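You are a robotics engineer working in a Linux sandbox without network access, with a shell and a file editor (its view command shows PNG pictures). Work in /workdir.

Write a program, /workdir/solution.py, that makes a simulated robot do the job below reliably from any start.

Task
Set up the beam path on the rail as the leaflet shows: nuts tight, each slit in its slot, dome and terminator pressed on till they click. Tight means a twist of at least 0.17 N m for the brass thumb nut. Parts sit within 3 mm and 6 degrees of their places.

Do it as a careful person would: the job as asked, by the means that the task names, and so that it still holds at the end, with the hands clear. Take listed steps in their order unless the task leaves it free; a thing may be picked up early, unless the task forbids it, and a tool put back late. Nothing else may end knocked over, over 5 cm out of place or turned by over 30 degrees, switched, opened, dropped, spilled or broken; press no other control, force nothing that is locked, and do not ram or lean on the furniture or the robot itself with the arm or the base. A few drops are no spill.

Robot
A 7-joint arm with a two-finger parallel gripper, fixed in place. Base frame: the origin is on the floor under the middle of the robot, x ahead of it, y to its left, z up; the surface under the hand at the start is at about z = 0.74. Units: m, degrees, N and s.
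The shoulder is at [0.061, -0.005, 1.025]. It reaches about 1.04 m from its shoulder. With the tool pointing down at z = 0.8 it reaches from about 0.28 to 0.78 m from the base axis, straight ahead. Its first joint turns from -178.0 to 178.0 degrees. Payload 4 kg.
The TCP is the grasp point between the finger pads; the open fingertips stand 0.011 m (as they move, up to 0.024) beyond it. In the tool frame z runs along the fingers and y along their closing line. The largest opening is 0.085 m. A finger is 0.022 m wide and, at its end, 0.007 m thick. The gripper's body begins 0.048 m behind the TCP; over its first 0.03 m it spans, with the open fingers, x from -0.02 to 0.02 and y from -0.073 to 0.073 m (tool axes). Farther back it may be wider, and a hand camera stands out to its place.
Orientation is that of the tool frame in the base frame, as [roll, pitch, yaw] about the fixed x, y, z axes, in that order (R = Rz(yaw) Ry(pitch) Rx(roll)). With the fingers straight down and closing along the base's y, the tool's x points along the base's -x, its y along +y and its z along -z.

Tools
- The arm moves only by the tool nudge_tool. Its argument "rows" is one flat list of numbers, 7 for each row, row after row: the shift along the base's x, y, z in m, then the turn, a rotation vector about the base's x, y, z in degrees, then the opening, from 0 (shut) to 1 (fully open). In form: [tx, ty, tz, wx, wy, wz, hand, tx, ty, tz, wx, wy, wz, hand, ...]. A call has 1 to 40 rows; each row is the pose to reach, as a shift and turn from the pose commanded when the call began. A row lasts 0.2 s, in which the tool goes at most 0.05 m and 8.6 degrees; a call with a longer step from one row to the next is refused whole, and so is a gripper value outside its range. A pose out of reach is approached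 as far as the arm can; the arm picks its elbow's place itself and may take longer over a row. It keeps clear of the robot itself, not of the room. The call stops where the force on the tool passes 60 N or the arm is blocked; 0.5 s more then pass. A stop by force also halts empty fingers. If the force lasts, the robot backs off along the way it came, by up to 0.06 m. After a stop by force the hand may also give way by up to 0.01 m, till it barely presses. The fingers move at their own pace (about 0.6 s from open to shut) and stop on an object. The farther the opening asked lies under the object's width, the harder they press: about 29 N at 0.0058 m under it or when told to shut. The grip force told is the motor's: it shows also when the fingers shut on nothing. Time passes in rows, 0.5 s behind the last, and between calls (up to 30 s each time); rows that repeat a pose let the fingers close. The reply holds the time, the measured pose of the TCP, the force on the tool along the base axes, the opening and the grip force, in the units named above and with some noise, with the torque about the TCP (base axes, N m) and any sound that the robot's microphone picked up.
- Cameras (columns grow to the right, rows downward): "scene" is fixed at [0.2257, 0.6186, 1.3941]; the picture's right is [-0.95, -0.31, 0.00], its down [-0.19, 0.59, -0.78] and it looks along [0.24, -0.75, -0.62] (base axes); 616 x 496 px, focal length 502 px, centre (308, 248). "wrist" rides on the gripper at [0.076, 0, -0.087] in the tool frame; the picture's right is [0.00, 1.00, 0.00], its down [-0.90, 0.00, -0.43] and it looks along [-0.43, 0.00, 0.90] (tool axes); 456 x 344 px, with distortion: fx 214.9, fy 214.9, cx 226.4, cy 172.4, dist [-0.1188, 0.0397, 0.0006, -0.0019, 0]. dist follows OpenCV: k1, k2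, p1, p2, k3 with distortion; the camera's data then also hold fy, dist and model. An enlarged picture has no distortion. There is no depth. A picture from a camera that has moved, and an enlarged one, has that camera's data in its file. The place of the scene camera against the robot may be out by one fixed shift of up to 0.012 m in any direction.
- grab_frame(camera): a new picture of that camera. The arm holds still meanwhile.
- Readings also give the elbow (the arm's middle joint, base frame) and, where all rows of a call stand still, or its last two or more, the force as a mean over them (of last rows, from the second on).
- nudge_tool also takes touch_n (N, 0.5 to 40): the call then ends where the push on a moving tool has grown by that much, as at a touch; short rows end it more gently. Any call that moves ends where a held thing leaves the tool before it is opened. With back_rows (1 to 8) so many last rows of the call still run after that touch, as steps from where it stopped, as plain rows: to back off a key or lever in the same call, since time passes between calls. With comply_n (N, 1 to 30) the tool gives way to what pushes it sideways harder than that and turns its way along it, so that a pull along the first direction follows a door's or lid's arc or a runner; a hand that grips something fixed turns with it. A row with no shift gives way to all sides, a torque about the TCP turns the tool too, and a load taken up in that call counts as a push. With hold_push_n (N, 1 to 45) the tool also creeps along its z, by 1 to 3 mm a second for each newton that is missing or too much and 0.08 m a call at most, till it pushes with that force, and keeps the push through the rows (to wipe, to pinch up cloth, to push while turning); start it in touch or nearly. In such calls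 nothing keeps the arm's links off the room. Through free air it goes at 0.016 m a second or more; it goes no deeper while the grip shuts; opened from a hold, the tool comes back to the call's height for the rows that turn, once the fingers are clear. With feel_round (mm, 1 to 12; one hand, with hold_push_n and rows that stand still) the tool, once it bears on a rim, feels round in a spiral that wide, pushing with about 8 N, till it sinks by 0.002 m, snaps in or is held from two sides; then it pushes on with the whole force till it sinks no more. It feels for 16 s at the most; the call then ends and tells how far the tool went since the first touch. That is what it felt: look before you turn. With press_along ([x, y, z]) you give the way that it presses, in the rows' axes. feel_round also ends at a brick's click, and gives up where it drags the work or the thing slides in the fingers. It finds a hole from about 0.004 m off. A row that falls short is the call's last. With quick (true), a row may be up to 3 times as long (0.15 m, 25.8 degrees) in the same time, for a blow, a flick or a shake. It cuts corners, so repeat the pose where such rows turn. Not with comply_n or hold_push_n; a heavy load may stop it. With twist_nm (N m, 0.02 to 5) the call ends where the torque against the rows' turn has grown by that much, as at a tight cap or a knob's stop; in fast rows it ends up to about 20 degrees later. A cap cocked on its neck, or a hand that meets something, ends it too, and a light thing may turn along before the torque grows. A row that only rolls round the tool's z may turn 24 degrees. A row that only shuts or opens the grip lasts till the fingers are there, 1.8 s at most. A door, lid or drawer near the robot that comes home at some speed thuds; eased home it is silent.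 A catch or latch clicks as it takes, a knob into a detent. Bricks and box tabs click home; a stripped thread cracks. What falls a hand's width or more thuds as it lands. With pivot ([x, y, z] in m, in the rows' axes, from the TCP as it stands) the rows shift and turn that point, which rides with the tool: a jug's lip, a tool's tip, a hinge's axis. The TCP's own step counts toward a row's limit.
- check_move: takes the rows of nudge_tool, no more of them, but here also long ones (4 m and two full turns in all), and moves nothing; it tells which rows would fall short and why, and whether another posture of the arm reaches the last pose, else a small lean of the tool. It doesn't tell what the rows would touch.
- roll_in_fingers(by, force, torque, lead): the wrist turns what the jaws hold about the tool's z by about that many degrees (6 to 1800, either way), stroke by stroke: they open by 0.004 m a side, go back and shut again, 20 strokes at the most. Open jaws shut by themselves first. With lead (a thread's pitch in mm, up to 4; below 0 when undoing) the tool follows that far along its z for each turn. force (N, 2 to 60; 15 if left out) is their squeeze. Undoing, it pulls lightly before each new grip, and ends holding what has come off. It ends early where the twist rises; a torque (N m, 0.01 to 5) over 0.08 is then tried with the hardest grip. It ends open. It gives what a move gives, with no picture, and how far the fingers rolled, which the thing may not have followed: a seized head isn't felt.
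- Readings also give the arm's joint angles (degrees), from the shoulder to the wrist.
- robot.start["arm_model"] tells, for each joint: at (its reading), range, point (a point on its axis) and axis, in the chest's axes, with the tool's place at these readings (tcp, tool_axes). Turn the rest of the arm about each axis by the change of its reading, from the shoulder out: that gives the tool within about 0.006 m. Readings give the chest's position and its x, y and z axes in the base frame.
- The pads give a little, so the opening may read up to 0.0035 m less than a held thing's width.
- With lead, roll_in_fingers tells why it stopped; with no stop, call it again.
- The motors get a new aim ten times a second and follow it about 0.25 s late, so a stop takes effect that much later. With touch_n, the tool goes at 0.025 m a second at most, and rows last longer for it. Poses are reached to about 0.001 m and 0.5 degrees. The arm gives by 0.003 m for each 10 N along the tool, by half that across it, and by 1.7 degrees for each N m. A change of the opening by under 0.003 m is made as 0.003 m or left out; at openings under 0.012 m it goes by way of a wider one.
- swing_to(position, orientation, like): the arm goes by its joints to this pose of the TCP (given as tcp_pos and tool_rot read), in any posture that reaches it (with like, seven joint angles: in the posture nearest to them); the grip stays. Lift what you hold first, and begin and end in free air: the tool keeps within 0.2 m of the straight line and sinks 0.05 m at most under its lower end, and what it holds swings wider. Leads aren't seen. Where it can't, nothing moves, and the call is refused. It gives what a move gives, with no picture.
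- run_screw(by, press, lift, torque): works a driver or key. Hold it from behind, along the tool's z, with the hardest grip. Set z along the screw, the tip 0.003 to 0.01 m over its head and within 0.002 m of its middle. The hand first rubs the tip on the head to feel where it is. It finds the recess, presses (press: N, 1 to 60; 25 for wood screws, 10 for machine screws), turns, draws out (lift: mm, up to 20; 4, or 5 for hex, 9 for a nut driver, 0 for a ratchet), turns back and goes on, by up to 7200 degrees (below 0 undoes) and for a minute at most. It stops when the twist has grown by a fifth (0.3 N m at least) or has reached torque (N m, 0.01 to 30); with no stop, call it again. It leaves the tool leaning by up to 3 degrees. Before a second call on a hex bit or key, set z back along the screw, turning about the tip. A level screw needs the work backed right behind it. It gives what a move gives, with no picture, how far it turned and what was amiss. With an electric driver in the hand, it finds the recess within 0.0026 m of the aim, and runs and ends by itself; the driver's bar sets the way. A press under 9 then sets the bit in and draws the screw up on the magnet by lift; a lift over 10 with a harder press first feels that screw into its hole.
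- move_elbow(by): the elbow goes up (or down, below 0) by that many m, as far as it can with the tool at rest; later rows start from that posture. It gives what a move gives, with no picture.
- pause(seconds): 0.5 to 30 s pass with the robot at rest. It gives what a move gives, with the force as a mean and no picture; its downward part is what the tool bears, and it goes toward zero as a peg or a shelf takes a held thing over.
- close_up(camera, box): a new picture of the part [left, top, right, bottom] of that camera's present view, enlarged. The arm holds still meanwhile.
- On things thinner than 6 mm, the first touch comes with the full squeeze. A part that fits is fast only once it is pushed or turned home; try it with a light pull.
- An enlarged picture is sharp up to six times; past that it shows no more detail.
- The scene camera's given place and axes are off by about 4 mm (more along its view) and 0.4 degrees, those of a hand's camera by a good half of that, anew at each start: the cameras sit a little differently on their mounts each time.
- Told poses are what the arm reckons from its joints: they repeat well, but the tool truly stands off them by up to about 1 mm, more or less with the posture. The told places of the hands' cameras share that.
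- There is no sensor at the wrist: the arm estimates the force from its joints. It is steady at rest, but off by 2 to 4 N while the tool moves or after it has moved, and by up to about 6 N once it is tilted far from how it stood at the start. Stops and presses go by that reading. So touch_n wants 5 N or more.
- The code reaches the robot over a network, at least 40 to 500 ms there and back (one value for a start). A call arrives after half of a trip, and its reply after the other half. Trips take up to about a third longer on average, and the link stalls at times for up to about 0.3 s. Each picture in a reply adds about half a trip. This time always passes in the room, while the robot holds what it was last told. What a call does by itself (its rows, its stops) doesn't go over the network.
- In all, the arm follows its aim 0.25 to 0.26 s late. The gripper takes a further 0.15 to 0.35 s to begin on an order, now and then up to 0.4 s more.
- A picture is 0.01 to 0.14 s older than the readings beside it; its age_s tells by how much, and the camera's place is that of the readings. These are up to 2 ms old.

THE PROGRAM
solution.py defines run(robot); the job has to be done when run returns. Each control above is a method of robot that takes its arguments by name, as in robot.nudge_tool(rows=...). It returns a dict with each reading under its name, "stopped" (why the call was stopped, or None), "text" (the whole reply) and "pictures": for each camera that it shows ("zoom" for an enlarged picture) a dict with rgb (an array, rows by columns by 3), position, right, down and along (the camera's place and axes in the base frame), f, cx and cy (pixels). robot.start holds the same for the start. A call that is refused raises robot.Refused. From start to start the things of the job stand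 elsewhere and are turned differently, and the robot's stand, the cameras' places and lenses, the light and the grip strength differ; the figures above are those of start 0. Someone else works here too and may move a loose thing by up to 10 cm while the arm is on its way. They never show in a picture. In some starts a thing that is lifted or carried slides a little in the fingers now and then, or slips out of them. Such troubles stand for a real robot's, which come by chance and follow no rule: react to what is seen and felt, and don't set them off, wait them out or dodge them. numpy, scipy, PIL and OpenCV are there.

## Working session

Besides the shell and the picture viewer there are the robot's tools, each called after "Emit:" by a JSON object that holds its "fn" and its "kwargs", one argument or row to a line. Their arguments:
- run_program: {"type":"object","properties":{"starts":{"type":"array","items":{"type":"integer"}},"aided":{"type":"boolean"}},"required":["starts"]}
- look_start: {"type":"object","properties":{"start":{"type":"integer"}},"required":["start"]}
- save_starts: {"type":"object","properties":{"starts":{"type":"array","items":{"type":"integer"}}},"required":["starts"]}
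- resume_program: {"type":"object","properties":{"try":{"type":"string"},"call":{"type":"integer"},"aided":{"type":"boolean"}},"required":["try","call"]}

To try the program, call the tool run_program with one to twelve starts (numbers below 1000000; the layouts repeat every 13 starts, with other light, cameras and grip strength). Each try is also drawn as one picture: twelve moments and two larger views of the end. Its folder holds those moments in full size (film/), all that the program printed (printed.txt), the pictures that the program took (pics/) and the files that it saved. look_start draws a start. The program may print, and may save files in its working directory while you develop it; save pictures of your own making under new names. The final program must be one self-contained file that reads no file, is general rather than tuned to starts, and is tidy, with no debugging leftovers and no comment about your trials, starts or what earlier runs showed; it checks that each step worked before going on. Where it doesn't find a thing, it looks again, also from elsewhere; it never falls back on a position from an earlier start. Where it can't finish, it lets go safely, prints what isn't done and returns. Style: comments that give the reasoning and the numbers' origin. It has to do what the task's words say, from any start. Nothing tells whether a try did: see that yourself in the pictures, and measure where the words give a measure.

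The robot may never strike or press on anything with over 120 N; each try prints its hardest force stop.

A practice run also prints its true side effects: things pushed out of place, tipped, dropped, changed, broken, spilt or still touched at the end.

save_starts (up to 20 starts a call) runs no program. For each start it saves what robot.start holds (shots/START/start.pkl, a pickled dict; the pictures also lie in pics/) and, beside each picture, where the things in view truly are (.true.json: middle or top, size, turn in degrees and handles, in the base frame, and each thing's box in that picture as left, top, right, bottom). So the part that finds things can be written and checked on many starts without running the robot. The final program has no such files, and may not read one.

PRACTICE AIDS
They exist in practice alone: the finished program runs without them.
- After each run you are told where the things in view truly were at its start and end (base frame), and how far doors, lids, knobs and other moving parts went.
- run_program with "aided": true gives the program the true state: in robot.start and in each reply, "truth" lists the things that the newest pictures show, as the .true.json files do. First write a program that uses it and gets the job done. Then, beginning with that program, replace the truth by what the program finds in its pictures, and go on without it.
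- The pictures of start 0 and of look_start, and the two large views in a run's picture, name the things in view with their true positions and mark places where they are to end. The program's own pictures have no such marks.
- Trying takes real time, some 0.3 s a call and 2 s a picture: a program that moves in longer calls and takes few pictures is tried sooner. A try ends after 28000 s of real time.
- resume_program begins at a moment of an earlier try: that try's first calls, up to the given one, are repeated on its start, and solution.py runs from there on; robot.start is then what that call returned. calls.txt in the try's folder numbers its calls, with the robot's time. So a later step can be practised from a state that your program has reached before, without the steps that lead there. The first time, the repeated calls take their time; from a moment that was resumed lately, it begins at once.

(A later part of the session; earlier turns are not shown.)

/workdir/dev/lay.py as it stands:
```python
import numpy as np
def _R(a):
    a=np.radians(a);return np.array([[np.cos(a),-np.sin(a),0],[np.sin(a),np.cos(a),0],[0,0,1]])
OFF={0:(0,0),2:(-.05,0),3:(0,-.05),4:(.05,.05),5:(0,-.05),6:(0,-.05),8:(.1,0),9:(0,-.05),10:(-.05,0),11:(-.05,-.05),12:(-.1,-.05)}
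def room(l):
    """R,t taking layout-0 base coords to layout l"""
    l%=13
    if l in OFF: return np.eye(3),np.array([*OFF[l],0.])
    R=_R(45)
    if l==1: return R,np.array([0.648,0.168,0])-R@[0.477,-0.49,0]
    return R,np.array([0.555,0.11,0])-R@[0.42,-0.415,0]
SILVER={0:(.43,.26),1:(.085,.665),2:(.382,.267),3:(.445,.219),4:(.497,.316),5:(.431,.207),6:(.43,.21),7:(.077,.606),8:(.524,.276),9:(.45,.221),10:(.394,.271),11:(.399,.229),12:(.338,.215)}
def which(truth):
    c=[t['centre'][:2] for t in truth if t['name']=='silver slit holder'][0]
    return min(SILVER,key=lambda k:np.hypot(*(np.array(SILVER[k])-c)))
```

```bash
cd /workdir && cat dev/src/d_find.py; cat dev/pm.py; cat dev/x_collect.py
```

```text
# ------------------------------------------------------------------ finding the small parts

# The colour that gives each kind of part away, and how much each colour counts in a fit.
MARK = {"nut": "brass", "powder": "pink", "dome": "amber", "terminator": "dark"}
COLOUR_WEIGHT = {"grey": 0.15, "bore": 1.0}


def level_picture(view, image, xs, ys, z):
    """An image of the view, redrawn as a map of the level z (rows along y, columns along x)."""
    T = view.T
    K = np.array([[view.f, 0, view.c[0]], [0, view.f, view.c[1]], [0, 0, 1]])
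    grid = np.c_[[xs[1] - xs[0], 0, 0], [0, ys[1] - ys[0], 0], np.array([xs[0], ys[0], z]) - T[:3, 3]]
    H = K @ T[:3, :3].T @ grid
    level = cv2.warpPerspective(image, H, (len(xs), len(ys)), flags=cv2.INTER_LINEAR | cv2.WARP_INVERSE_MAP)
    level[H[2, 0] * np.arange(len(xs)) + H[2, 1] * np.arange(len(ys))[:, None] + H[2, 2] < 0.02] = 0
    return level


def by_station(views):
    groups = {}
    for view in views:
        groups.setdefault(id(view.shift), []).append(view)
    return list(groups.values())


class Votes:
    """A grid of points over the table, each with how well the stations agree on its colour."""

    def __init__(self, views, low, high, step=2.5 * MM):
        self.stations, self.step = by_station(views), step
        self.xs, self.ys = (np.arange(low[i], high[i], step) for i in (0, 1))
        self.zs = np.arange(low[2], high[2], 2 * step)
        self.points = np.stack(np.meshgrid(self.zs, self.ys, self.xs, indexing="ij")[::-1], -1)
        self.seen_by = self._sum("clear")

    def _sum(self, colour):
        return np.array([sum(np.max([level_picture(v, v.colour(colour), self.xs, self.ys, z) for v in group], 0)
                             for group in self.stations) for z in self.zs])

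    def peaks(self, colour, known, most):
        """The best separate spots of a colour that lie in none of the known things."""
        # Squaring favours what all stations agree on over the streak that one leaves along its rays.
        votes = (self._sum(colour) / np.maximum(self.seen_by, 2)) ** 2
        for thing in known:
            near = (votes > 0.02) & (np.linalg.norm(self.points - thing.centre, axis=-1) < thing.shape.radius + 0.004)
            votes[near] *= thing.distance(self.points[near]) > 1.5 * MM
        blobs = ndimage.gaussian_filter(votes, (0.8, 1.6, 1.6), mode="constant")
        if colour in ("dark", "white"):     # the floor and the leaflet have these too, but in sheets
            blobs -= 1.2 * ndimage.gaussian_filter(votes, (0.8, 6, 6), mode="nearest")
        found = []
        while len(found) < most and blobs.max() > 0.04:
            spot = self.points.reshape(-1, 3)[blobs.argmax()]
            blobs[np.linalg.norm(self.points - spot, axis=-1) < 0.017] = 0
            for _ in range(3):
                near = np.linalg.norm(self.points - spot, axis=-1) < 0.014
                spot = np.average(self.points[near], 0, votes[near] + 1e-9)
            found.append(spot)
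        return found


def directions(count):
    """Evenly spread unit vectors, from straight up to straight down."""
    z = np.linspace(1, -1, count)
    a = np.arange(count) * np.pi * (3 - 5 ** 0.5)
    return np.c_[np.sqrt(1 - z * z) * np.cos(a), np.sqrt(1 - z * z) * np.sin(a), z]


@functools.cache
def attitudes(round_about_z):
    """All the ways that a part may lie, some 15 degrees apart; slits are alike after half a turn."""
    rolls = [turn(UP, a) for a in ([0] if round_about_z else range(0, 180, 15))]
    return np.array([rotation_between(UP, d) @ roll for d in directions(180) for roll in rolls])


def closest_views(views, point, radius):
    """From each station the picture that shows the most round a point; the sharper one if several do."""
    best = []
    for group in by_station(views):
        def merit(view):
            room = np.minimum(view.project(point), view.size - view.project(point)).min() * view.pixel_size(point)
            return min(room, radius) - view.pixel_size(point)
        view = max(group, key=merit)
        if view.inside(view.project(point)):
            best.append(view)
    return best


def colour_match(shape, R, p, views, others=()):
    """How well the surface's colours show in the pictures, for many poses (R, p) at once."""
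    got, asked = np.zeros(len(R)), np.full(len(R), 1e-6)
    for colour in set(shape.skin_colours):
        index = np.flatnonzero(shape.skin_colours == colour)
        stride = 1 + len(index) // 50
        index = index[::stride]
        points = np.einsum("kij,nj->kni", R, shape.skin[index]) + p[:, None]
        normals = np.einsum("kij,nj->kni", R, shape.skin_normals[index])
        for view in views:
            pixels = view.project(points)
            weight = np.maximum(normals @ unit(view.eye - p[0]), 0) * stride * COLOUR_WEIGHT.get(colour, 1.0)
            weight *= sample(view.colour("clear"), pixels) * view.inside(pixels, 0)
            if others:
                weight *= ~hidden_by(others, points.reshape(-1, 3), view.eye, 0.5 * MM).reshape(weight.shape)
            got += np.sum(weight * sample(view.colour(colour), pixels), 1)
            asked += weight.sum(1)
    return got / asked


def sunk(shape, R, p, solid_things):
    """How deep (m) each pose lies in the table or in other things."""
    probes = shape.skin[::1 + len(shape.skin) // 60]
    points = np.einsum("kij,nj->kni", R, probes) + p[:, None]
    depth = TABLE - points[..., 2].min(1)
    for thing in solid_things:
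        if thing.distance(p[:1])[0] < 3 * shape.radius:
            inside = thing.shape.depth_in(thing.local(points.reshape(-1, 3)))
            depth = np.maximum(depth, inside.reshape(len(R), -1).max(1))
    return np.maximum(depth, 0)


def likeness(thing, views, others):
    """0 to 1: how well edges and colours together bear a pose out."""
    others = [o for o in others if o is not thing and o.distance(thing.centre[None])[0] < 0.08]
    R, p = thing.T[None, :3, :3], thing.T[None, :3, 3]
    support, length = edge_support(thing, views, others, 0.45 * MM)
    colours = colour_match(thing.shape, R, p, views, others)[0]
    return support * colours * length / (length + 30) * np.exp(-(sunk(thing.shape, R, p, others)[0] / 0.004) ** 2)


def best_pose(kind, shape, spot, views, others):
    """The pose of a part whose telling colour lies at a spot, and its likeness."""
    views = closest_views(views, spot, 0.03)
    others = [o for o in others if o.distance(spot[None])[0] < 0.08]
    mark = shape.skin[shape.skin_colours == MARK.get(kind, kind)].mean(0)
    rng = np.random.default_rng(0)

    def merit(R, at):
        p = at - R @ mark
        return colour_match(shape, R, p, views) - sunk(shape, R, p, others) / 0.025

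    def distinct(R, scores, most, degrees):
        kept = []
        for k in np.argsort(-scores):
            same = R[kept, :, 2] @ R[k, :, 2] > math.cos(math.radians(degrees))
            if not shape.round:
                same &= np.abs(R[kept, :, 0] @ R[k, :, 0]) > math.cos(math.radians(degrees))
            if not same.any():
                kept.append(k)
                if len(kept) == most:
                    break
        return kept

    # Colours sort the attitudes, a random walk improves the best ones, and the edges decide.
    R = attitudes(shape.round)
    R = R[distinct(R, merit(R, np.tile(spot, (len(R), 1))), 24, 25)]
    at, rows = np.tile(spot, (len(R), 1)), np.arange(len(R))
    for size in (1, 0.8, 0.6, 0.4, 0.3):
        steps = rng.normal(size=(len(R), 24, 6)) * size
        steps[:, 0] = 0
        tried_R = Rotation.from_rotvec(0.12 * steps[..., 3:].reshape(-1, 3)).as_matrix() @ np.repeat(R, 24, 0)
        tried_at = (at[:, None] + 1.8 * MM * steps[..., :3]).reshape(-1, 3)
        scores = merit(tried_R, tried_at)
        best = scores.reshape(-1, 24).argmax(1) + 24 * rows
        R, at, scores = tried_R[best], tried_at[best], scores[best]
    results = []
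    for k in distinct(R, scores, 8, 25):
        thing = Thing(kind, shape, pose(at[k] - R[k] @ mark, R[k]))
        fit([thing], views, (2.0, 1.2, 0.7), [spread(3, 12)], others, most=150)
        results.append((likeness(thing, views, others), thing))
    _, thing = max(results, key=lambda result: result[0])
    fit([thing], views, (1.0, 0.6, 0.4), [spread(2, 8)], others)
    return thing, likeness(thing, views, others)


# ------------------------------------------------------------------ finding what stands upright

class Maps:
    """The pictures redrawn as maps of levels over the table, in which templates are slid about."""

    WAYS = 8                                # directions that edges are sorted into

    def __init__(self, views, low, high, step):
        self.stations, self.step = by_station(views), step
        self.xs, self.ys = (np.arange(low[i], high[i], step) for i in (0, 1))
        self.smooth, self.maps = {}, {}

    def _drawn(self, group, image_of, z):
        """One station's pictures on one level, and where they show anything."""
        drawn, shown = 0, np.zeros((len(self.ys), len(self.xs)), np.float32)
        for view in sorted(group, key=lambda v: v.f):
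            clear = level_picture(view, view.colour("clear"), self.xs, self.ys, z) > 0.99
            level = level_picture(view, image_of(view), self.xs, self.ys, z)
            drawn, shown = np.where(clear.reshape(clear.shape + (1,) * (level.ndim - 2)), level, drawn), np.maximum(shown, clear)
        return drawn, cv2.erode(shown, np.ones((3, 3)))

    def _smooth(self, view):
        if view not in self.smooth:
            sigma = max(0.35 * self.step * view.f / (view.eye[2] - TABLE), 0.3)
            self.smooth[view] = cv2.GaussianBlur(view.rgb.astype(np.float32), (0, 0), sigma)
        return self.smooth[view]

    def _edges(self, level):
        gx, gy = (cv2.Sobel(level, cv2.CV_32F, *d, scale=0.125) for d in ((1, 0), (0, 1)))
        even, mixed = np.mean(gy * gy - gx * gx, -1), -2 * np.mean(gx * gy, -1)
        ways = np.arange(self.WAYS) * 2 * np.pi / self.WAYS
        both = np.hypot(even, mixed) + 1e-6
        return np.float32([saturate(np.sqrt(both) / 1.5) * np.maximum((even * np.cos(a) + mixed * np.sin(a)) / both, 0) ** 2
                           for a in ways])

    def get(self, what, level):
        """The map of a colour or of "edges" at a level (counted in steps); 0.2 where nothing is seen."""
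        if (what, level) not in self.maps:
            total, count = 0.2 * 0.1, 0.1
            for group in self.stations:
                image_of = self._smooth if what == "edges" else lambda view: view.colour(what)
                drawn, shown = self._drawn(group, image_of, TABLE + level * self.step)
                total, count = total + shown * (self._edges(drawn) if what == "edges" else drawn), count + shown
            self.maps[what, level] = np.float32(total / count)
        return self.maps[what, level]

    def search(self, shape, z, most):
        """The best poses of a shape standing at height z, by its level edges and its top's colours."""
        eye = shape.centre + [0, 0, 5.0]
        edges, _ = shape.visible_edges(eye)
        edges = edges[np.abs(shape.tangents[edges, 2]) < 0.9]
        rng = np.random.default_rng(0)
        edges = rng.choice(edges, min(110, len(edges)), False, shape.length[edges] / shape.length[edges].sum())
        top = np.flatnonzero((shape.skin_normals[:, 2] > 0.4) & ~shape.hides(shape.skin, eye))
        top = rng.choice(top, min(50, len(top)), False)
        points = np.vstack([shape.points[edges], shape.skin[top]])
        levels = np.round((points[:, 2] + z - TABLE) / self.step).astype(int)
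        pad = int(np.abs(points).max() * 1.5 / self.step) + 2
        kinds = ["edges"] * len(edges) + list(shape.skin_colours[top])
        maps = {key: np.pad(m, [(0, 0)] * (m.ndim - 2) + [(pad, pad)] * 2, constant_values=0.2)
                for key in set(zip(kinds, levels)) for m in [self.get(*key)]}
        rows, columns = len(self.ys), len(self.xs)
        best, best_yaw = np.zeros((rows, columns), np.float32), np.zeros((rows, columns))
        for yaw in np.linspace(0, 360, int(np.clip(4.5 * shape.radius / self.step, 60, 150)), endpoint=False):
            offsets = np.round(points @ turn(UP, yaw).T / self.step).astype(int) + pad
            ways = np.round((heading(shape.tangents[edges]) + yaw) / 180 * self.WAYS).astype(int) % self.WAYS
            sums = np.zeros((2, rows, columns), np.float32)
            for k, (i, j, _) in enumerate(offsets):
                layer = maps[kinds[k], levels[k]]
                sums[int(k >= len(edges))] += (layer[ways[k]] if k < len(edges) else layer)[j:j + rows, i:i + columns]
            score = sums[0] / len(edges) * (sums[1] / len(top) + 0.1)
            best_yaw[score > best] = yaw
            best = np.maximum(best, score)
        peaks = np.argwhere(best == cv2.dilate(best, np.ones((7, 7))))
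        peaks = sorted(peaks, key=lambda peak: -best[tuple(peak)])[:most]
        return [flat_pose(self.xs[i], self.ys[j], z, best_yaw[j, i]) for j, i in peaks]


def find_upright(kind, maps, views, heights, others, tilt=0.01):
    """The best place of a thing that stands at one of these heights, and its likeness."""
    results, coarse = [], maps.step / MM
    for z in heights:
        for T in maps.search(SHAPES[kind], z, 3):
            for flip in (0, 180):           # outlines are often alike after half a turn
                about_middle = pose(SHAPES[kind].centre) @ flat_pose(0, 0, 0, flip) @ pose(-SHAPES[kind].centre)
                thing = Thing(kind, SHAPES[kind], T @ about_middle)
                near = closest_views(views, thing.centre, thing.shape.radius) or views
                fit([thing], near, np.array([1.5, 1, 0.6, 0.4]) * coarse, [spread((10, 10, tilt), (tilt, tilt, 5))], others, most=250)
                results.append((likeness(thing, near, others), thing))
    return max(results, key=lambda result: result[0])[::-1]
# parametric models for dimension fitting (dev only)
import sys,json,os,glob
exec(open('/workdir/dev/src/a_geom.py').read());exec(open('/workdir/dev/src/b_models.py').read());exec(open('/workdir/dev/src/c_view.py').read())
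P=dict(fw=13,f0=-70,f1=40,fh=10,h0=-56,h1=30,hr0=3.6,hr1=3.6,
 bx=47.5,by=21,bz=48,s0=-32.5,s1=-7.5,s2=15.5,s3=38.5,sw=10.5,sn=4.2,sl=16.8,ch=1.6,
 sf1=58,dr=23.5,dz0=18,dz1=29,dri=20,dch=1.5,dfl=21,ky=48,kw=9,kz=28,ki=7,kch=1.5,
 ex0=-20,ex1=19,ey=22,ez=60,er=2.5,nr=8.5,nz=70,ni=6,nch=1.2,finx=25,finy=19,finz=56,nx=0,
 rl=217.5,ry0=-78,ry1=47,rh=15,u0=-101,u1=-5,u2=91,u3=177,sr=3,sh=23,pr=3,ph=17,
 tx0=-217,tx1=-172,ty=30,tz=64,tr=4,lx=-192,lr=8.5,lz=71,br=4,bh=81,
 cw=5,cz=50,bl=-62,bt=1.5,bz0=34,bz1=50,c0=0)
def foot(p,y1=None,c='metal'):
    return [(c,block(-p['fw'],p['fw'],p['f0'],y1 or p['f1'],0,p['fh']))],[(circle(p['hr0'],p['fh'],0,p['h0'],12),UP,0),(circle(p['hr1'],p['fh'],0,p['h1'],12),UP,0)]
def holder(p,sg):
    s,l=foot(p);s.append(('metal',block(-p['bx'],p['bx'],-p['by'],p['by'],p['fh'],p['bz'])))
    for i in range(4):
        x=sg*p['s%d'%i];w=p['sn'] if i else p['sw'];c=p['ch']
        l+=mouth(oblong(x,0,w,p['sl'],p['bz']),oblong(x,0,w-c,p['sl']-c,p['bz']-c))
    return Shape(s,l,3)
def stage(p):
    s,l=foot(p,p['sf1']);c=p['dch'];k=p['kw'];z=p['kz']
    s+=[('metal',turned([(p['dr'],p['dz0']),(p['dr'],p['dz1'])],sides=32)),('metal',block(-k,k,p['ky']-k,p['ky']+k,p['fh'],z))]
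    l+=mouth(circle(p['dri'],p['dz1'],sides=32),circle(p['dri']-c,p['dz1']-c,sides=32))+mouth(oblong(0,p['ky'],p['ki'],p['ki'],z),oblong(0,p['ky'],p['ki']-p['kch'],p['ki']-p['kch'],z-p['kch']))
    return Shape(s,l,3)
def detector(p):
    s,l=foot(p);c=p['nch']
    s+=[('dark',block(p['ex0'],p['ex1'],-p['ey'],p['ey'],p['fh'],p['ez'],p['er'])),('metal',turned([(p['nr'],p['ez']),(p['nr'],p['nz'])],p['nx'])),('metal',block(p['ex1'],p['finx'],-p['finy'],p['finy'],16,p['finz']))]
    l+=mouth(circle(p['ni'],p['nz'],p['nx']),circle(p['ni']-c,p['nz']-c,p['nx']))
    return Shape(s,l,3)
def rail(p):
    s=[('dark',block(-p['rl'],p['rl'],p['ry0'],p['ry1'],-p['rh'],0)),('cream',block(p['tx0'],p['tx1'],-p['ty'],p['ty'],-4,p['tz'],p['tr'])),
       ('dark',turned([(p['lr'],p['tz']),(p['lr'],p['lz'])],p['lx'],0,16)),('white',turned([(p['br'],p['lz']),(p['br'],p['bh']-3),(1.5,p['bh'])],p['lx'],0,12))]
    for i in range(4):
        s+=[('metal',turned([(p['sr'],0),(p['sr'],p['sh']-0.8),(p['sr']-0.8,p['sh'])],p['u%d'%i],p['h0'],12)),('metal',turned([(p['pr'],0),(p['pr'],p['ph']-2.5),(p['pr']-1.4,p['ph'])],p['u%d'%i],p['h1'],12))]
    return Shape(s,[],4)
def screen(p):
    w=p['cw'];return Shape([('dark',block(-w,w,-w,w,p['c0'],p['cz'],0.8)),('brass',block(-p['bt'],p['bt'],p['bl'],-w,p['bz0'],p['bz1']))],[],2)
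MAKE=dict(silver=lambda p:holder(p,1),teal=lambda p:holder(p,-1),stage=stage,detector=detector,rail=rail,screen=screen)
FING=Shape([('dark',block(-12,12,42,52,-30,11)*[1,s,1]) for s in (1,-1)]+[('dark',block(-14,14,40,70,-60,-12)*[1,s,1]) for s in (1,-1)]+[('dark',block(-15,15,-45,45,-90,-62))],spacing=20)
CAM=pose([0.0757,0,-0.0872],np.array([[0,1,0],[-0.903,0,-0.4297],[-0.4297,0,0.903]]).T)
def loadpic(f):
    c=json.load(open(f[:-4]+'.json'));c['rgb']=cv2.imread(f)[...,::-1];return c
def loadviews(run,mount,sel=None,kind='zoom'):
    out=[];sh={}
    for f in sorted(glob.glob(f'/workdir/runs/{run}/pics/*_{kind}.png')):
        n=int(os.path.basename(f)[:3]);c=loadpic(f)
        if c['position'][2]>1.35 or (sel is not None and n not in sel): continue
        st=tuple(np.round(c['position'],2));v=View(c,mount,shift=sh.setdefault(st,np.zeros(3)));v.station=st;v.hand=[hand_at(v.told@inverse(CAM),85)];v.name=f'{run[:3]}/{n}';out.append(v)
    return out
def overlay(v,things,others=(),sc=1):
    im=cv2.resize(v.rgb[...,::-1],None,fx=sc,fy=sc,interpolation=cv2.INTER_CUBIC)
    for t in things:
        for tr in traces_of(t,[v],list(others)+list(things),3000):
            tr.measure(0.35*MM)
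            for q,f in zip(tr.pixels,tr.found): cv2.circle(im,tuple(np.round(((q+0.5)*sc-0.5)*16).astype(int)),14,(0,255,0) if f>0.4 else (0,0,255),-1,cv2.LINE_AA,4)
    cv2.putText(im,getattr(v,'name',''),(3,12),0,0.4,(0,255,255),1);return im
def sheet(ims,cols,out='/workdir/pics/m.png'):
    h=max(i.shape[0] for i in ims);w=max(i.shape[1] for i in ims);M=np.zeros((-(-len(ims)//cols)*h,cols*w,3),np.uint8)
    for k,i in enumerate(ims): M[k//cols*h:k//cols*h+i.shape[0],k%cols*w:k%cols*w+i.shape[1]]=i
    cv2.imwrite(out,M)
from scipy.spatial import cKDTree
SAT=15;STN=0.4;SH={}
def fitdims(P,MAKE,things,viewsof,keys,reach,spreads,mounts,sig=2.0,kind=lambda t:t.name):
    """one joint GN step on dims+poses+mounts+stations"""
    kinds=set(kind(t) for t in things);shapes={k:MAKE[k](P) for k in kinds};D={}
    for t in things: t.shape=shapes[kind(t)]
    for k in kinds:
        class Rec(dict):
            used=set()
            def __getitem__(s,x): s.used.add(x);return dict.__getitem__(s,x)
        r=Rec(P);r.used=set();MAKE[k](r);S=shapes[k]
        feat=lambda S:np.c_[S.points,(S.n1+S.n2)*0.01,np.abs(S.tangents)*0.01]
        for key in keys:
            if key in r.used:
                S2=MAKE[k]({**P,key:P[key]+0.01});d=S2.points[cKDTree(feat(S2)).query(feat(S))[1]]-S.points
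                d-=np.sum(d*S.tangents,1,keepdims=True)*S.tangents;d/=0.01;d[np.linalg.norm(d,axis=1)>3*MM]=0;D[k,key]=d
    st=list({(id(v.mount),v.station) for t in things for v in viewsof(t)});a=len(keys);m0=a+6*len(things);s0=m0+6*len(mounts);N=s0+3*len(st)
    stiff=np.concatenate([[sig]*a]+list(spreads)+[m.spread for m in mounts]+[[STN*MM]*3]*len(st))**-2.;H=np.diag(stiff);b=np.zeros(N)
    for k,m in enumerate(mounts): b[m0+6*k:m0+6*k+6]=-to_twist(m.error)/m.spread**2
    for k,x in enumerate(st): b[s0+3*k:s0+3*k+3]=-SH.get(x,np.zeros(3))/(STN*MM)**2
    for k,t in enumerate(things):
        for tr in traces_of(t,viewsof(t),[o for o in things if viewsof(o) is viewsof(t)],1500):
            tr.measure(reach*MM);v=tr.view;T=v.T;q=(tr.points-T[:3,3])@T[:3,:3];n=tr.normals
            ic=np.c_[n,-np.sum(n*q[:,:2],1)/q[:,2]]*(v.f/q[:,2:]);ib=ic@T[:3,:3].T;it=ib@t.T[:3,:3];J=np.zeros((len(q),N))
            for j,key in enumerate(keys):
                if (kind(t),key) in D: J[:,j]=np.sum(it*D[kind(t),key][tr.index],1)
            J[:,a+6*k:a+6*k+6]=np.c_[it,np.cross(t.shape.points[tr.index],it)]
            i=m0+6*mounts.index(v.mount);J[:,i:i+6]=-np.c_[ic,np.cross(q,ic)]
            i=s0+3*st.index((id(v.mount),v.station));J[:,i:i+3]=-ib
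            w=tr.found*tr.length/4;w=w/(1+w.sum()/SAT)/(0.6*tr.reach)**2;H+=J.T@(J*w[:,None]);b+=J.T@(w*tr.offset)
    x=np.linalg.solve(H,b)
    for j,key in enumerate(keys): P[key]=float(P[key]+x[j])
    for k,t in enumerate(things): t.T=t.T@from_twist(x[a+6*k:a+6*k+6])
    for k,m in enumerate(mounts): m.error=m.error@from_twist(x[m0+6*k:m0+6*k+6])
    for k,y in enumerate(st): SH[y]=SH.get(y,np.zeros(3))+x[s0+3*k:s0+3*k+3]
    for t in things:
        for v in viewsof(t): v.shift[:]=SH[id(v.mount),v.station]
    shapes={k:MAKE[k](P) for k in kinds}
    for t in things: t.shape=shapes[kind(t)]
    return dict(zip(keys,np.sqrt(np.diag(np.linalg.inv(H)))[:a])),x[s0:].reshape(-1,3)

P.update(pt=3,pw=14,pb=0,cz0=32,ct=4.5,cy=15,cr=1,wy=10,w0=13,w1=22, ot=7,oct=8,owy=10,ow0=8,ow1=26,
 kr=7,kh=6,hr=12.4,hh=15,hc=0.6,nb=3.6, mr=17.8,mh=14,mc=0.8,md=11.5,
 d0=12,d1=12,dh1=19,d2=8.5,dh2=25,dh3=27,di=9, qr=3.8,qh=8,tb=7.5,th=28,tc=1.5,
 ax=111,ay=100,ah=8,r0=30,r1=86,rw=20,ry=76,ryc=0,rz=24,gx=-76,g0=-73,gp=49,gr=2.3,gh=16,ox=-27,oy=-54,orr=7.5,oh=18,oi=4.8,rs=4,rsw=8.5,rsl=16,rp=40)
def slit(p,colour,wide=False):
    t,c,wy,w0,w1=(p['ot'],p['oct'],p['owy'],p['ow0'],p['ow1']) if wide else (p['pt'],p['ct'],p['wy'],p['w0'],p['w1'])
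    S=Shape([(colour,block(-c,c,-p['cy'],p['cy'],p['cz0'],46,p['cr'])),('grey',block(-t,t,-p['pw'],p['pw'],p['pb'],p['cz0']))],
      patches=[('dark',[[s*t,-wy,w0],[s*t,wy,w0],[s*t,wy,w1],[s*t,-wy,w1]],[s,0,0]) for s in (1,-1)])
    return S
def nut(p):
    r,c,h=p['hr'],p['hc'],p['hh']
    return Shape([('brass',turned([(r-c,p['kh']),(r,p['kh']+c),(r,h-c),(r-c,h)],sides=32)),('brass',turned([(p['kr']-c,0),(p['kr'],c),(p['kr'],p['kh'])]))],
       patches=[('bore',circle(p['nb'],h,sides=12),UP),('bore',circle(p['nb'],0,sides=12),-UP)],round_about_z=True)
def powder(p):
    r,c,h=p['mr'],p['mc'],p['mh']
    return Shape([('grey',turned([(r-c,0),(r,c),(r,h-c),(r-c,h)],sides=36))],patches=[('pink',circle(p['md'],h),UP)],round_about_z=True)
def dome(p):
    return Shape([('amber',turned([(p['d0'],0),(p['d1'],p['dh1']),(p['d2'],p['dh2']),(2,p['dh3'])],sides=32))],[(circle(p['di'],0),-UP,0)],round_about_z=True)
def terminator(p):
    r,c=p['tb'],p['tc']
    return Shape([('dark',turned([(r-0.6,p['qh']),(r,p['qh']+0.6),(r,p['th']-c),(r-c,p['th'])])),('brass',turned([(p['qr']-0.7,0),(p['qr'],0.7),(p['qr'],p['qh'])],sides=16))],spacing=1.2,round_about_z=True)
def tray(p):
    s=[('cream',block(-p['ax'],p['ax'],-p['ay'],p['ay'],0,p['ah']))];l=[]
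    for x in (p['r0'],p['r1']):
        s.append(('grey',block(x-p['rw'],x+p['rw'],p['ryc']-p['ry'],p['ryc']+p['ry'],p['ah'],p['rz'])))
        for i in range(4): l.append((oblong(x,p['ryc']+(1.5-i)*p['rp'],p['rsl'],p['rsw'] if i==1 else p['rs'],p['rz']),UP,0))
    for i in range(4): s.append(('grey',turned([(p['gr'],p['ah']),(p['gr'],p['gh'])],p['gx'],p['g0']+i*p['gp'],10)))
    s.append(('grey',turned([(p['orr'],p['ah']),(p['orr'],p['oh'])],p['ox'],p['oy'],16)));l.append((circle(p['oi'],p['oh'],p['ox'],p['oy'],12),UP,0))
    return Shape(s,l,3)
for c_ in 'red yellow blue green white purple'.split(): MAKE[c_]=lambda p,c_=c_:slit(p,c_)
MAKE.update(orange=lambda p:slit(p,'orange',True),nut=nut,powder=powder,dome=dome,terminator=terminator,tray=tray)
from lay import *
RUN={l:('005' if l in(0,1,7) else '006')+'_start%d'%l for l in range(13)}

def balance(l,m):
    W=loadviews(RUN[l],m,kind='wrist');R,t=room(l);g=np.array([[x,y,.74] for x in np.arange(.33,.5,.01) for y in np.arange(-.33,0.05,.01)])@R.T+t;cs=[]
    for v in W[1:]:
        p=v.project(g);ok=v.inside(p,20)&~hidden_by(v.hand,g,v.eye)
        if ok.sum()>30: cs.append(np.median(sample(v.rgb,p[ok]),0))
    m.table_colour=np.median(cs,0)
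def truth(l):
    out=[]
    for f in sorted(glob.glob(f'/workdir/runs/{RUN[l]}/pics/*.true.json'))+sorted(glob.glob(f'/workdir/shots/{l}/pics/*.true.json')):
        for t in json.load(open(f))['things']:
            if not any(t['name']==o['name'] and np.linalg.norm(np.subtract(t['centre'],o['centre']))<0.008 for o in out): out.append(t)
    return out
def survey(l):
    import pickle
    P0,Ts,Es=pickle.load(open('/workdir/dev/t4b.pkl','rb'));m=Mount(2.3*MM,.25);m.error=Es[l];balance(l,m);V=loadviews(RUN[l],m)
    T=Thing('tray',tray(P0),Ts[l]);fit([T],V,(1,.6,.5),[spread((3,3,.001),(.001,.001,2))],mounts=[m]);return m,V,T

exec(open('/workdir/dev/src/d_find.py').read())
WIN=dict(red=(17,18),blue=(16.7,18.3),yellow=(13,22),green=(14.5,20.5),white=(13,22),purple=(13,22))
for c_,(a_,b_) in WIN.items(): P['w0'+c_]=a_;P['w1'+c_]=b_
def slit(p,colour,wide=False):
    t,c,wy,w0,w1=(p['ot'],p['oct'],p['owy'],p['ow0'],p['ow1']) if wide else (p['pt'],p['ct'],p['wy'],p['w0'+colour],p['w1'+colour])
    return Shape([(colour,block(-c,c,-p['cy'],p['cy'],p['cz0'],46,p['cr'])),('grey',block(-t,t,-p['pw'],p['pw'],p['pb'],p['cz0']))],
      patches=[('dark' if w1-w0>3 else 'grey',[[s*t,-wy,w0],[s*t,wy,w0],[s*t,wy,w1],[s*t,-wy,w1]],[s,0,0]) for s in (1,-1)])
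import numpy as np, cv2
from scipy.spatial.transform import Rotation as Rot
DOWN=np.diag([-1.,1,-1])
CAM_P=np.array([0.0757,0,-0.0872]); CAM_R=np.array([[0,1,0],[-0.903,0,-0.4297],[-0.4297,0,0.903]]).T
def Rz(a): return Rot.from_euler('z',a,degrees=True).as_matrix()
SH=np.array([0.06,0,1.025])
def posture(p,R):
    z=R[:,2];w=p-0.3095*z-SH;d=np.linalg.norm(w);j1=np.arctan2(w[1],w[0])
    if d>0.725: return None
    j4=np.pi-np.arccos((.4208**2+.3143**2-d*d)/(2*.4208*.3143))
    j2=np.arccos(w[2]/d)-np.arccos((.4208**2+d*d-.3143**2)/(2*.4208*d))
    rad=np.array([np.cos(j1),np.sin(j1),0]);n=np.array([-rad[1],rad[0],0])
    f=rad*np.sin(j2+j4)+np.array([0,0,np.cos(j2+j4)]);b=np.cross(n,f)
    j6=np.arccos(f@z);j5=np.arctan2(-z@n,z@b);n2=np.cross(f,z);n2/=np.linalg.norm(n2);x0=np.cross(z,n2)
    j7=np.arctan2(-np.cross(x0,R[:,0])@z,x0@R[:,0])
    q=np.degrees([j1,j2,0,j4,j5,j6,j7])
    return q if abs(q[5])<113 and abs(q[6])<165 else None
def proj(c,P):
    P=np.asarray(P,float)-np.array(c['position'])
    x=P@np.array(c['right']);y=P@np.array(c['down']);z=P@np.array(c['along'])
    x=x/z;y=y/z
    if c.get('dist') is not None:
        k1,k2,p1,p2,k3=c['dist'];r=x*x+y*y;g=1+k1*r+k2*r*r
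        x,y=x*g,y*g
    return np.stack([x*c['f']+c['cx'],y*c['f']+c['cy']],-1)
def zoom(robot,name,c,P,w):
    H,W=c['rgb'].shape[:2];u,v=proj(c,P);h=c['f']*w/2/np.linalg.norm(P-c['position']);k=h*H/W
    u=np.clip(u,h,W-h);v=np.clip(v,k,H-k)
    return robot.close_up(camera=name,box=[float(u-h),float(v-k),float(u+h),float(v+k)])
def goto(robot,p,R):
    q=posture(p,R)
    r=robot.swing_to(position=[float(x) for x in p],orientation=[float(x) for x in Rot.from_matrix(R).as_euler('xyz',degrees=True)],like=[float(x) for x in q])

def viewpose(T,C,j7):
    best=None
    for yaw in range(0,360,10):
        for tilt in (0,10,20,30,40):
            az=np.arctan2(C[1],C[0]-0.06)
            R=Rot.from_rotvec(np.radians(tilt)*np.array([np.sin(az),-np.cos(az),0])).as_matrix()@Rz(yaw)@DOWN
            p=C-R@CAM_P;q=posture(p,R)
            if q is None or p[2]<0.94: continue
            d=(T-C)@R@CAM_R;d/=np.linalg.norm(d)
            cost=np.degrees(np.arccos(d@[0,-0.2,0.979]))+0.05*abs(q[6]-j7)+0.1*tilt
            if best is None or cost<best[0]: best=(cost,p,R)
    return best
def run(robot):
    l=which(robot.start['truth']);Rr,t=room(l)
    T=Rr@[0.47,-0.44,0.76]+t
    print('layout',l)
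    k=0
    for az,el in ((170,58),(60,62),(290,62)):
        a=np.radians(az)+np.arctan2(T[1],T[0]-0.06)
        C=T+0.36*np.array([np.cos(a)*np.cos(np.radians(el)),np.sin(a)*np.cos(np.radians(el)),np.sin(np.radians(el))])
        b=viewpose(T,C,0)
        if b is None: print('no view');continue
        goto(robot,b[1],b[2])
        c=robot.grab_frame(camera='wrist')['pictures']['wrist']
        e1=c['right']*[1,1,0];e1/=np.linalg.norm(e1);e2=np.cross([0,0,1],e1)
        for i in (-0.085,0.085):
            for j in (-0.12,0,0.12): zoom(robot,'wrist',c,T+i*e1+j*e2,0.2)
    T2=Rr@[0.55,0.05,0.76]+t
    b=viewpose(T2,Rr@[0.4,0.05,1.2]+t,0);goto(robot,b[1],b[2]);robot.grab_frame(camera='wrist')
    b=viewpose(T2,Rr@[0.45,0.3,1.15]+t,0);goto(robot,b[1],b[2]);robot.grab_frame(camera='wrist')
    c=robot.grab_frame(camera='scene')['pictures']['scene']
    zoom(robot,'scene',c,T,0.45)
    zoom(robot,'scene',c,Rr@[0.80,-0.22,0.85]+t,0.4)
```

```bash
cd /workdir && cat dev/lay.py dev/t9.py dev/t14.py; ls runs/006_start2 runs/006_start2/pics; cat start0/pics/000_scene.true.json 2>/dev/null | head -c 3000; ls start0/pics
```

```text
import numpy as np
def _R(a):
    a=np.radians(a);return np.array([[np.cos(a),-np.sin(a),0],[np.sin(a),np.cos(a),0],[0,0,1]])
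OFF={0:(0,0),2:(-.05,0),3:(0,-.05),4:(.05,.05),5:(0,-.05),6:(0,-.05),8:(.1,0),9:(0,-.05),10:(-.05,0),11:(-.05,-.05),12:(-.1,-.05)}
def room(l):
    """R,t taking layout-0 base coords to layout l"""
    l%=13
    if l in OFF: return np.eye(3),np.array([*OFF[l],0.])
    R=_R(45)
    if l==1: return R,np.array([0.648,0.168,0])-R@[0.477,-0.49,0]
    return R,np.array([0.555,0.11,0])-R@[0.42,-0.415,0]
SILVER={0:(.43,.26),1:(.085,.665),2:(.382,.267),3:(.445,.219),4:(.497,.316),5:(.431,.207),6:(.43,.21),7:(.077,.606),8:(.524,.276),9:(.45,.221),10:(.394,.271),11:(.399,.229),12:(.338,.215)}
def which(truth):
    c=[t['centre'][:2] for t in truth if t['name']=='silver slit holder'][0]
    return min(SILVER,key=lambda k:np.hypot(*(np.array(SILVER[k])-c)))
from pm import *
import time,pickle
np.set_printoptions(precision=3,suppress=True,linewidth=200)
P.update(pt=2.2,ot=7.8,pw=14.8,ow0=10,ow1=24,owy=8)
if os.path.exists('dims.pkl'): P.update(pickle.load(open('dims.pkl','rb')))
N=dict(red=1,blue=1,green=1,purple=1,orange=2,powder=1,dome=1,yellow=1,nut=4,terminator=1,white=1)
SH_={k:MAKE[k](P) for k in N}
def crop(t,V,th):
    o=[]
    for v in closest_views(V,t.centre,0.03)[:3]:
        im=overlay(v,[t],th,2);c=(v.project(t.centre)*2).astype(int);im=cv2.copyMakeBorder(im,130,130,130,130,0);c=np.clip(c,0,v.size*2);o.append(cv2.resize(im[c[1]:c[1]+260,c[0]:c[0]+260],(156,156),interpolation=cv2.INTER_AREA))
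    while len(o)<3:o.append(np.zeros((156,156,3),np.uint8))
    return np.hstack(o)
if __name__=='__main__':
  for l in map(int,sys.argv[1:]):
    t0=time.time();m,V,T=survey(l);c=T.T[:3,3];vo=Votes(V,c+[-.25,-.25,.003],c+[.25,.25,.065]);known=[T];ims=[];log=''
    r=[t for t in truth(l) if 'rail' in t['name']][0];R=turn(UP,r['yaw']);known.append(Thing('rail',rail({**P,'rh':19.5,'ry0':-80,'ry1':44.5}),pose(np.r_[r['centre'][:2],.7595]+R@[0,.0175,0],R)))
    for k,n in N.items():
        hard=k in('white','terminator');res=[]
        for s in vo.peaks(MARK.get(k,k),known,n+(4 if hard else 1)):
            t,sc=best_pose(k,SH_[k],s,V,known);res.append((sc,t))
        res.sort(key=lambda x:-x[0]);res=[r for i,r in enumerate(res) if all(np.linalg.norm(r[1].centre-o[1].centre)>0.011 for o in res[:i])];log+=f' {k}:'+','.join('%.2f'%x[0] for x in res)
        for sc,t in res[:n]: known.append(t);t.score=sc
    for t in known[2:]:
        im=crop(t,V,known);cv2.putText(im,'%s %.2f tilt %d'%(t.name,t.score,angle_between(t.T[:3,2],UP)),(3,12),0,.45,(0,255,255),1);ims.append(im)
    print(l,'%.0fs'%(time.time()-t0),log);sheet(ims,4,f'../pics/f{l}.png');pickle.dump([(t.name,t.T,t.score) for t in known[2:]],open(f'found{l}.pkl','wb'))
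from pm import *
import time
np.set_printoptions(precision=3,suppress=True,linewidth=200)
NAME=dict(silver='silver slit holder',teal='teal slit holder',stage='sample stage',detector='strip detector',screen='brass scatter screen',rail='alignment rail')
ims=[]
for l in map(int,sys.argv[2:]):
    t0=time.time();m,V,T=survey(l);W=loadviews(RUN[l],m,kind='wrist')[1:];tr={t['name']:t for t in truth(l)};log='';th=[]
    M=Maps(W,(-.2,-.8),(1.1,.95),6*MM)
    for k,z in (('rail',.7595),('tray',.74),('mat',.74),('leaflet',.74)):
        t,sc=find_upright(k,M,W,[z],th);th.append(t);log+=' %s %.2f'%(k,sc)
    c=th[2].centre;M=Maps(W[3:],c[:2]-.26,c[:2]+.26,2.5*MM);t1=time.time()
    for k in ('teal','silver','detector','stage','screen'):
        t,sc=find_upright(k,M,W[3:],[.748,.74] if k!='screen' else [.75],th,tilt=3);th.append(t);log+=' %s %.2f'%(k,sc)
    for t in th:
        if NAME.get(t.name) in tr:
            e=np.linalg.norm(t.centre[:2]-tr[NAME[t.name]]['centre'][:2])*1e3;a=wrapped(heading(t.T[:3,0])-tr[NAME[t.name]]['yaw'])
            if e>3 or abs(a)>2: log+=' !!%s %.0fmm %.0fdeg'%(t.name,e,a)
    print(l,'%.0f+%.0fs'%(t1-t0,time.time()-t1),log);ims+=[overlay(W[3],th),overlay(W[4],th)]
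sheet(ims,4,'../pics/'+sys.argv[1])
runs/006_start2:
calls.txt
film
film.png
pics
printed.txt
solution.py

runs/006_start2/pics:
000_scene.json
000_scene.png
000_wrist.json
000_wrist.png
003_wrist.json
003_wrist.png
004_zoom.json
004_zoom.png
005_zoom.json
005_zoom.png
006_zoom.json
006_zoom.png
007_zoom.json
007_zoom.png
008_zoom.json
008_zoom.png
009_zoom.json
009_zoom.png
012_wrist.json
012_wrist.png
013_zoom.json
013_zoom.png
014_zoom.json
014_zoom.png
015_zoom.json
015_zoom.png
016_zoom.json
016_zoom.png
017_zoom.json
017_zoom.png
018_zoom.json
018_zoom.png
021_wrist.json
021_wrist.png
022_zoom.json
022_zoom.png
023_zoom.json
023_zoom.png
024_zoom.json
024_zoom.png
025_zoom.json
025_zoom.png
026_zoom.json
026_zoom.png
027_zoom.json
027_zoom.png
030_wrist.json
030_wrist.png
032_wrist.json
032_wrist.png
033_scene.json
033_scene.png
034_zoom.json
034_zoom.png
035_zoom.json
035_zoom.png
000_scene.json
000_scene.png
000_wrist.json
000_wrist.png
```

View /workdir/start0/pics/000_scene.png

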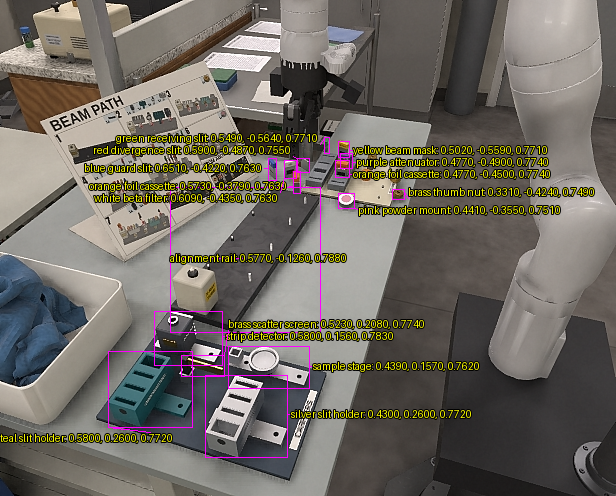

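```bash
cd /workdir && cat dev/mont.py; ls runs/004_start0/pics runs/007_start0/pics | grep png; cat runs/006_start2/printed.txt | head -50; cat runs/006_start2/calls.txt | head; ls shots/2 shots/2/pics; cat shots/2/pics/*scene.true.json | head -c 1500
```

```text
import sys,cv2,numpy as np
# usage: mont.py out cols scale files...
out,cols,sc=sys.argv[1],int(sys.argv[2]),float(sys.argv[3])
ims=[cv2.imread(f) for f in sys.argv[4:]]
ims=[cv2.resize(i,None,fx=sc,fy=sc,interpolation=cv2.INTER_CUBIC if sc>1 else cv2.INTER_AREA) for i in ims]
h=max(i.shape[0] for i in ims);w=max(i.shape[1] for i in ims)
rows=(len(ims)+cols-1)//cols
M=np.zeros((rows*h,cols*w,3),np.uint8)
for k,i in enumerate(ims):
    M[k//cols*h:k//cols*h+i.shape[0],k%cols*w:k%cols*w+i.shape[1]]=i
    cv2.putText(M,sys.argv[4+k].split('/')[-1][:-4],(k%cols*w+3,k//cols*h+12),0,0.4,(0,255,255),1)
cv2.imwrite(out,M)
000_scene.png
000_wrist.png
002_wrist.png
003_zoom.png
004_zoom.png
005_zoom.png
006_zoom.png
007_zoom.png
010_wrist.png
011_zoom.png
012_zoom.png
013_zoom.png
014_zoom.png
015_zoom.png
017_wrist.png
018_zoom.png
019_zoom.png
020_zoom.png
021_zoom.png
022_zoom.png
025_wrist.png
026_zoom.png
027_zoom.png
028_zoom.png
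029_zoom.png
030_zoom.png
033_wrist.png
034_zoom.png
035_zoom.png
036_zoom.png
039_wrist.png
040_zoom.png
041_zoom.png
042_zoom.png
044_wrist.png
045_zoom.png
046_zoom.png
047_zoom.png
050_wrist.png
051_zoom.png
052_zoom.png
053_zoom.png
055_wrist.png
056_zoom.png
059_wrist.png
060_zoom.png
000_scene.png
000_wrist.png
002_wrist.png
003_zoom.png
004_zoom.png
005_zoom.png
006_zoom.png
009_wrist.png
010_zoom.png
011_zoom.png
012_zoom.png
013_zoom.png
015_wrist.png
016_zoom.png
018_zoom.png
019_zoom.png
020_zoom.png
023_scene.png
024_zoom.png
026_scene.png
027_zoom.png
029_scene.png
030_zoom.png
034_scene.png
035_zoom.png
036_zoom.png
037_zoom.png
039_scene.png
040_zoom.png
041_zoom.png
042_zoom.png
044_scene.png
045_zoom.png
046_zoom.png
047_zoom.png
layout 2
1 13.5 s swing_to
2 13.6 s grab_frame
3 13.7 s close_up
4 13.9 s close_up
5 14.0 s close_up
6 14.2 s close_up
7 14.3 s close_up
8 14.4 s close_up
9 20.9 s swing_to
10 21.0 s grab_frame
shots/2:
pics
start.pkl

shots/2/pics:
000_scene.json
000_scene.png
000_scene.true.json
000_wrist.json
000_wrist.png
000_wrist.true.json
{"time_s": 0.0, "things": [{"name": "alignment rail", "centre": [0.504, -0.11, 0.788], "size": [0.435, 0.125, 0.097], "yaw": -92.0, "tilt": 0, "foot_top_z": [0.74, 0.837], "box": [188, 165, 369, 327]}, {"name": "silver slit holder", "centre": [0.382, 0.267, 0.772], "size": [0.096, 0.11, 0.048], "yaw": -86.0, "tilt": 0, "foot_top_z": [0.748, 0.796], "box": [153, 372, 214, 429]}, {"name": "sample stage", "centre": [0.399, 0.165, 0.762], "size": [0.047, 0.128, 0.029], "yaw": -86.0, "tilt": 0, "foot_top_z": [0.748, 0.777], "box": [195, 337, 249, 388]}, {"name": "teal slit holder", "centre": [0.532, 0.279, 0.772], "size": [0.096, 0.11, 0.048], "yaw": -86.0, "tilt": 0, "foot_top_z": [0.748, 0.796], "box": [101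, 323, 162, 379]}, {"name": "strip detector", "centre": [0.539, 0.175, 0.783], "size": [0.046, 0.11, 0.07], "yaw": -86.0, "tilt": 0, "foot_top_z": [0.748, 0.818], "box": [147, 293, 196, 341]}, {"name": "brass scatter screen", "centre": [0.479, 0.222, 0.774], "size": [0.01, 0.067, 0.05], "yaw": -86.0, "tilt": 2, "foot_top_z": [0.748, 0.8], "box": [157, 339, 184, 364]}, {"name": "orange foil cassette", "centre": [0.603, -0.416, 0.763], "size": [0.016, 0.03, 0.046], "yaw": -80.0, "tilt": 0, "foot_top_z": [0.74, 0.786], "box": [336, 120, 351, 141]}, {"name": "red divergence slit", "centre": [0.562, -0.469, 0.763], "size": [0.009, 0.03, 0.046], "yaw": 86.0, "tilt": 0, "foot_top_z": [0.74, 0.786], "box": [365, 117, 377, 134]}, {"name": "yellow beam mask", "centre": [0.283, -0.357, 0
```

```bash
cd /workdir && python3 - <<'E'
import cv2,numpy as np,glob
ims=[cv2.imread(f'runs/{("005" if l in(0,1,7) else "006")}_start{l}/pics/003_wrist.png') for l in range(13)]
ims=[]
for l in range(12):
    d=f'runs/{("005" if l in(0,1,7) else "006")}_start{l}/pics/'
    f=sorted(glob.glob(d+'*_wrist.png'))
    ims.append(cv2.imread(f[4]))
M=np.vstack([np.hstack(ims[i*4:i*4+4]) for i in range(3)])
cv2.imwrite('pics/m.png',M)
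E
```

```text
[ WARN:0@0.033] global loadsave.cpp:275 findDecoder imread_('runs/006_start5/pics/003_wrist.png'): can't open/read file: check file path/integrity
```

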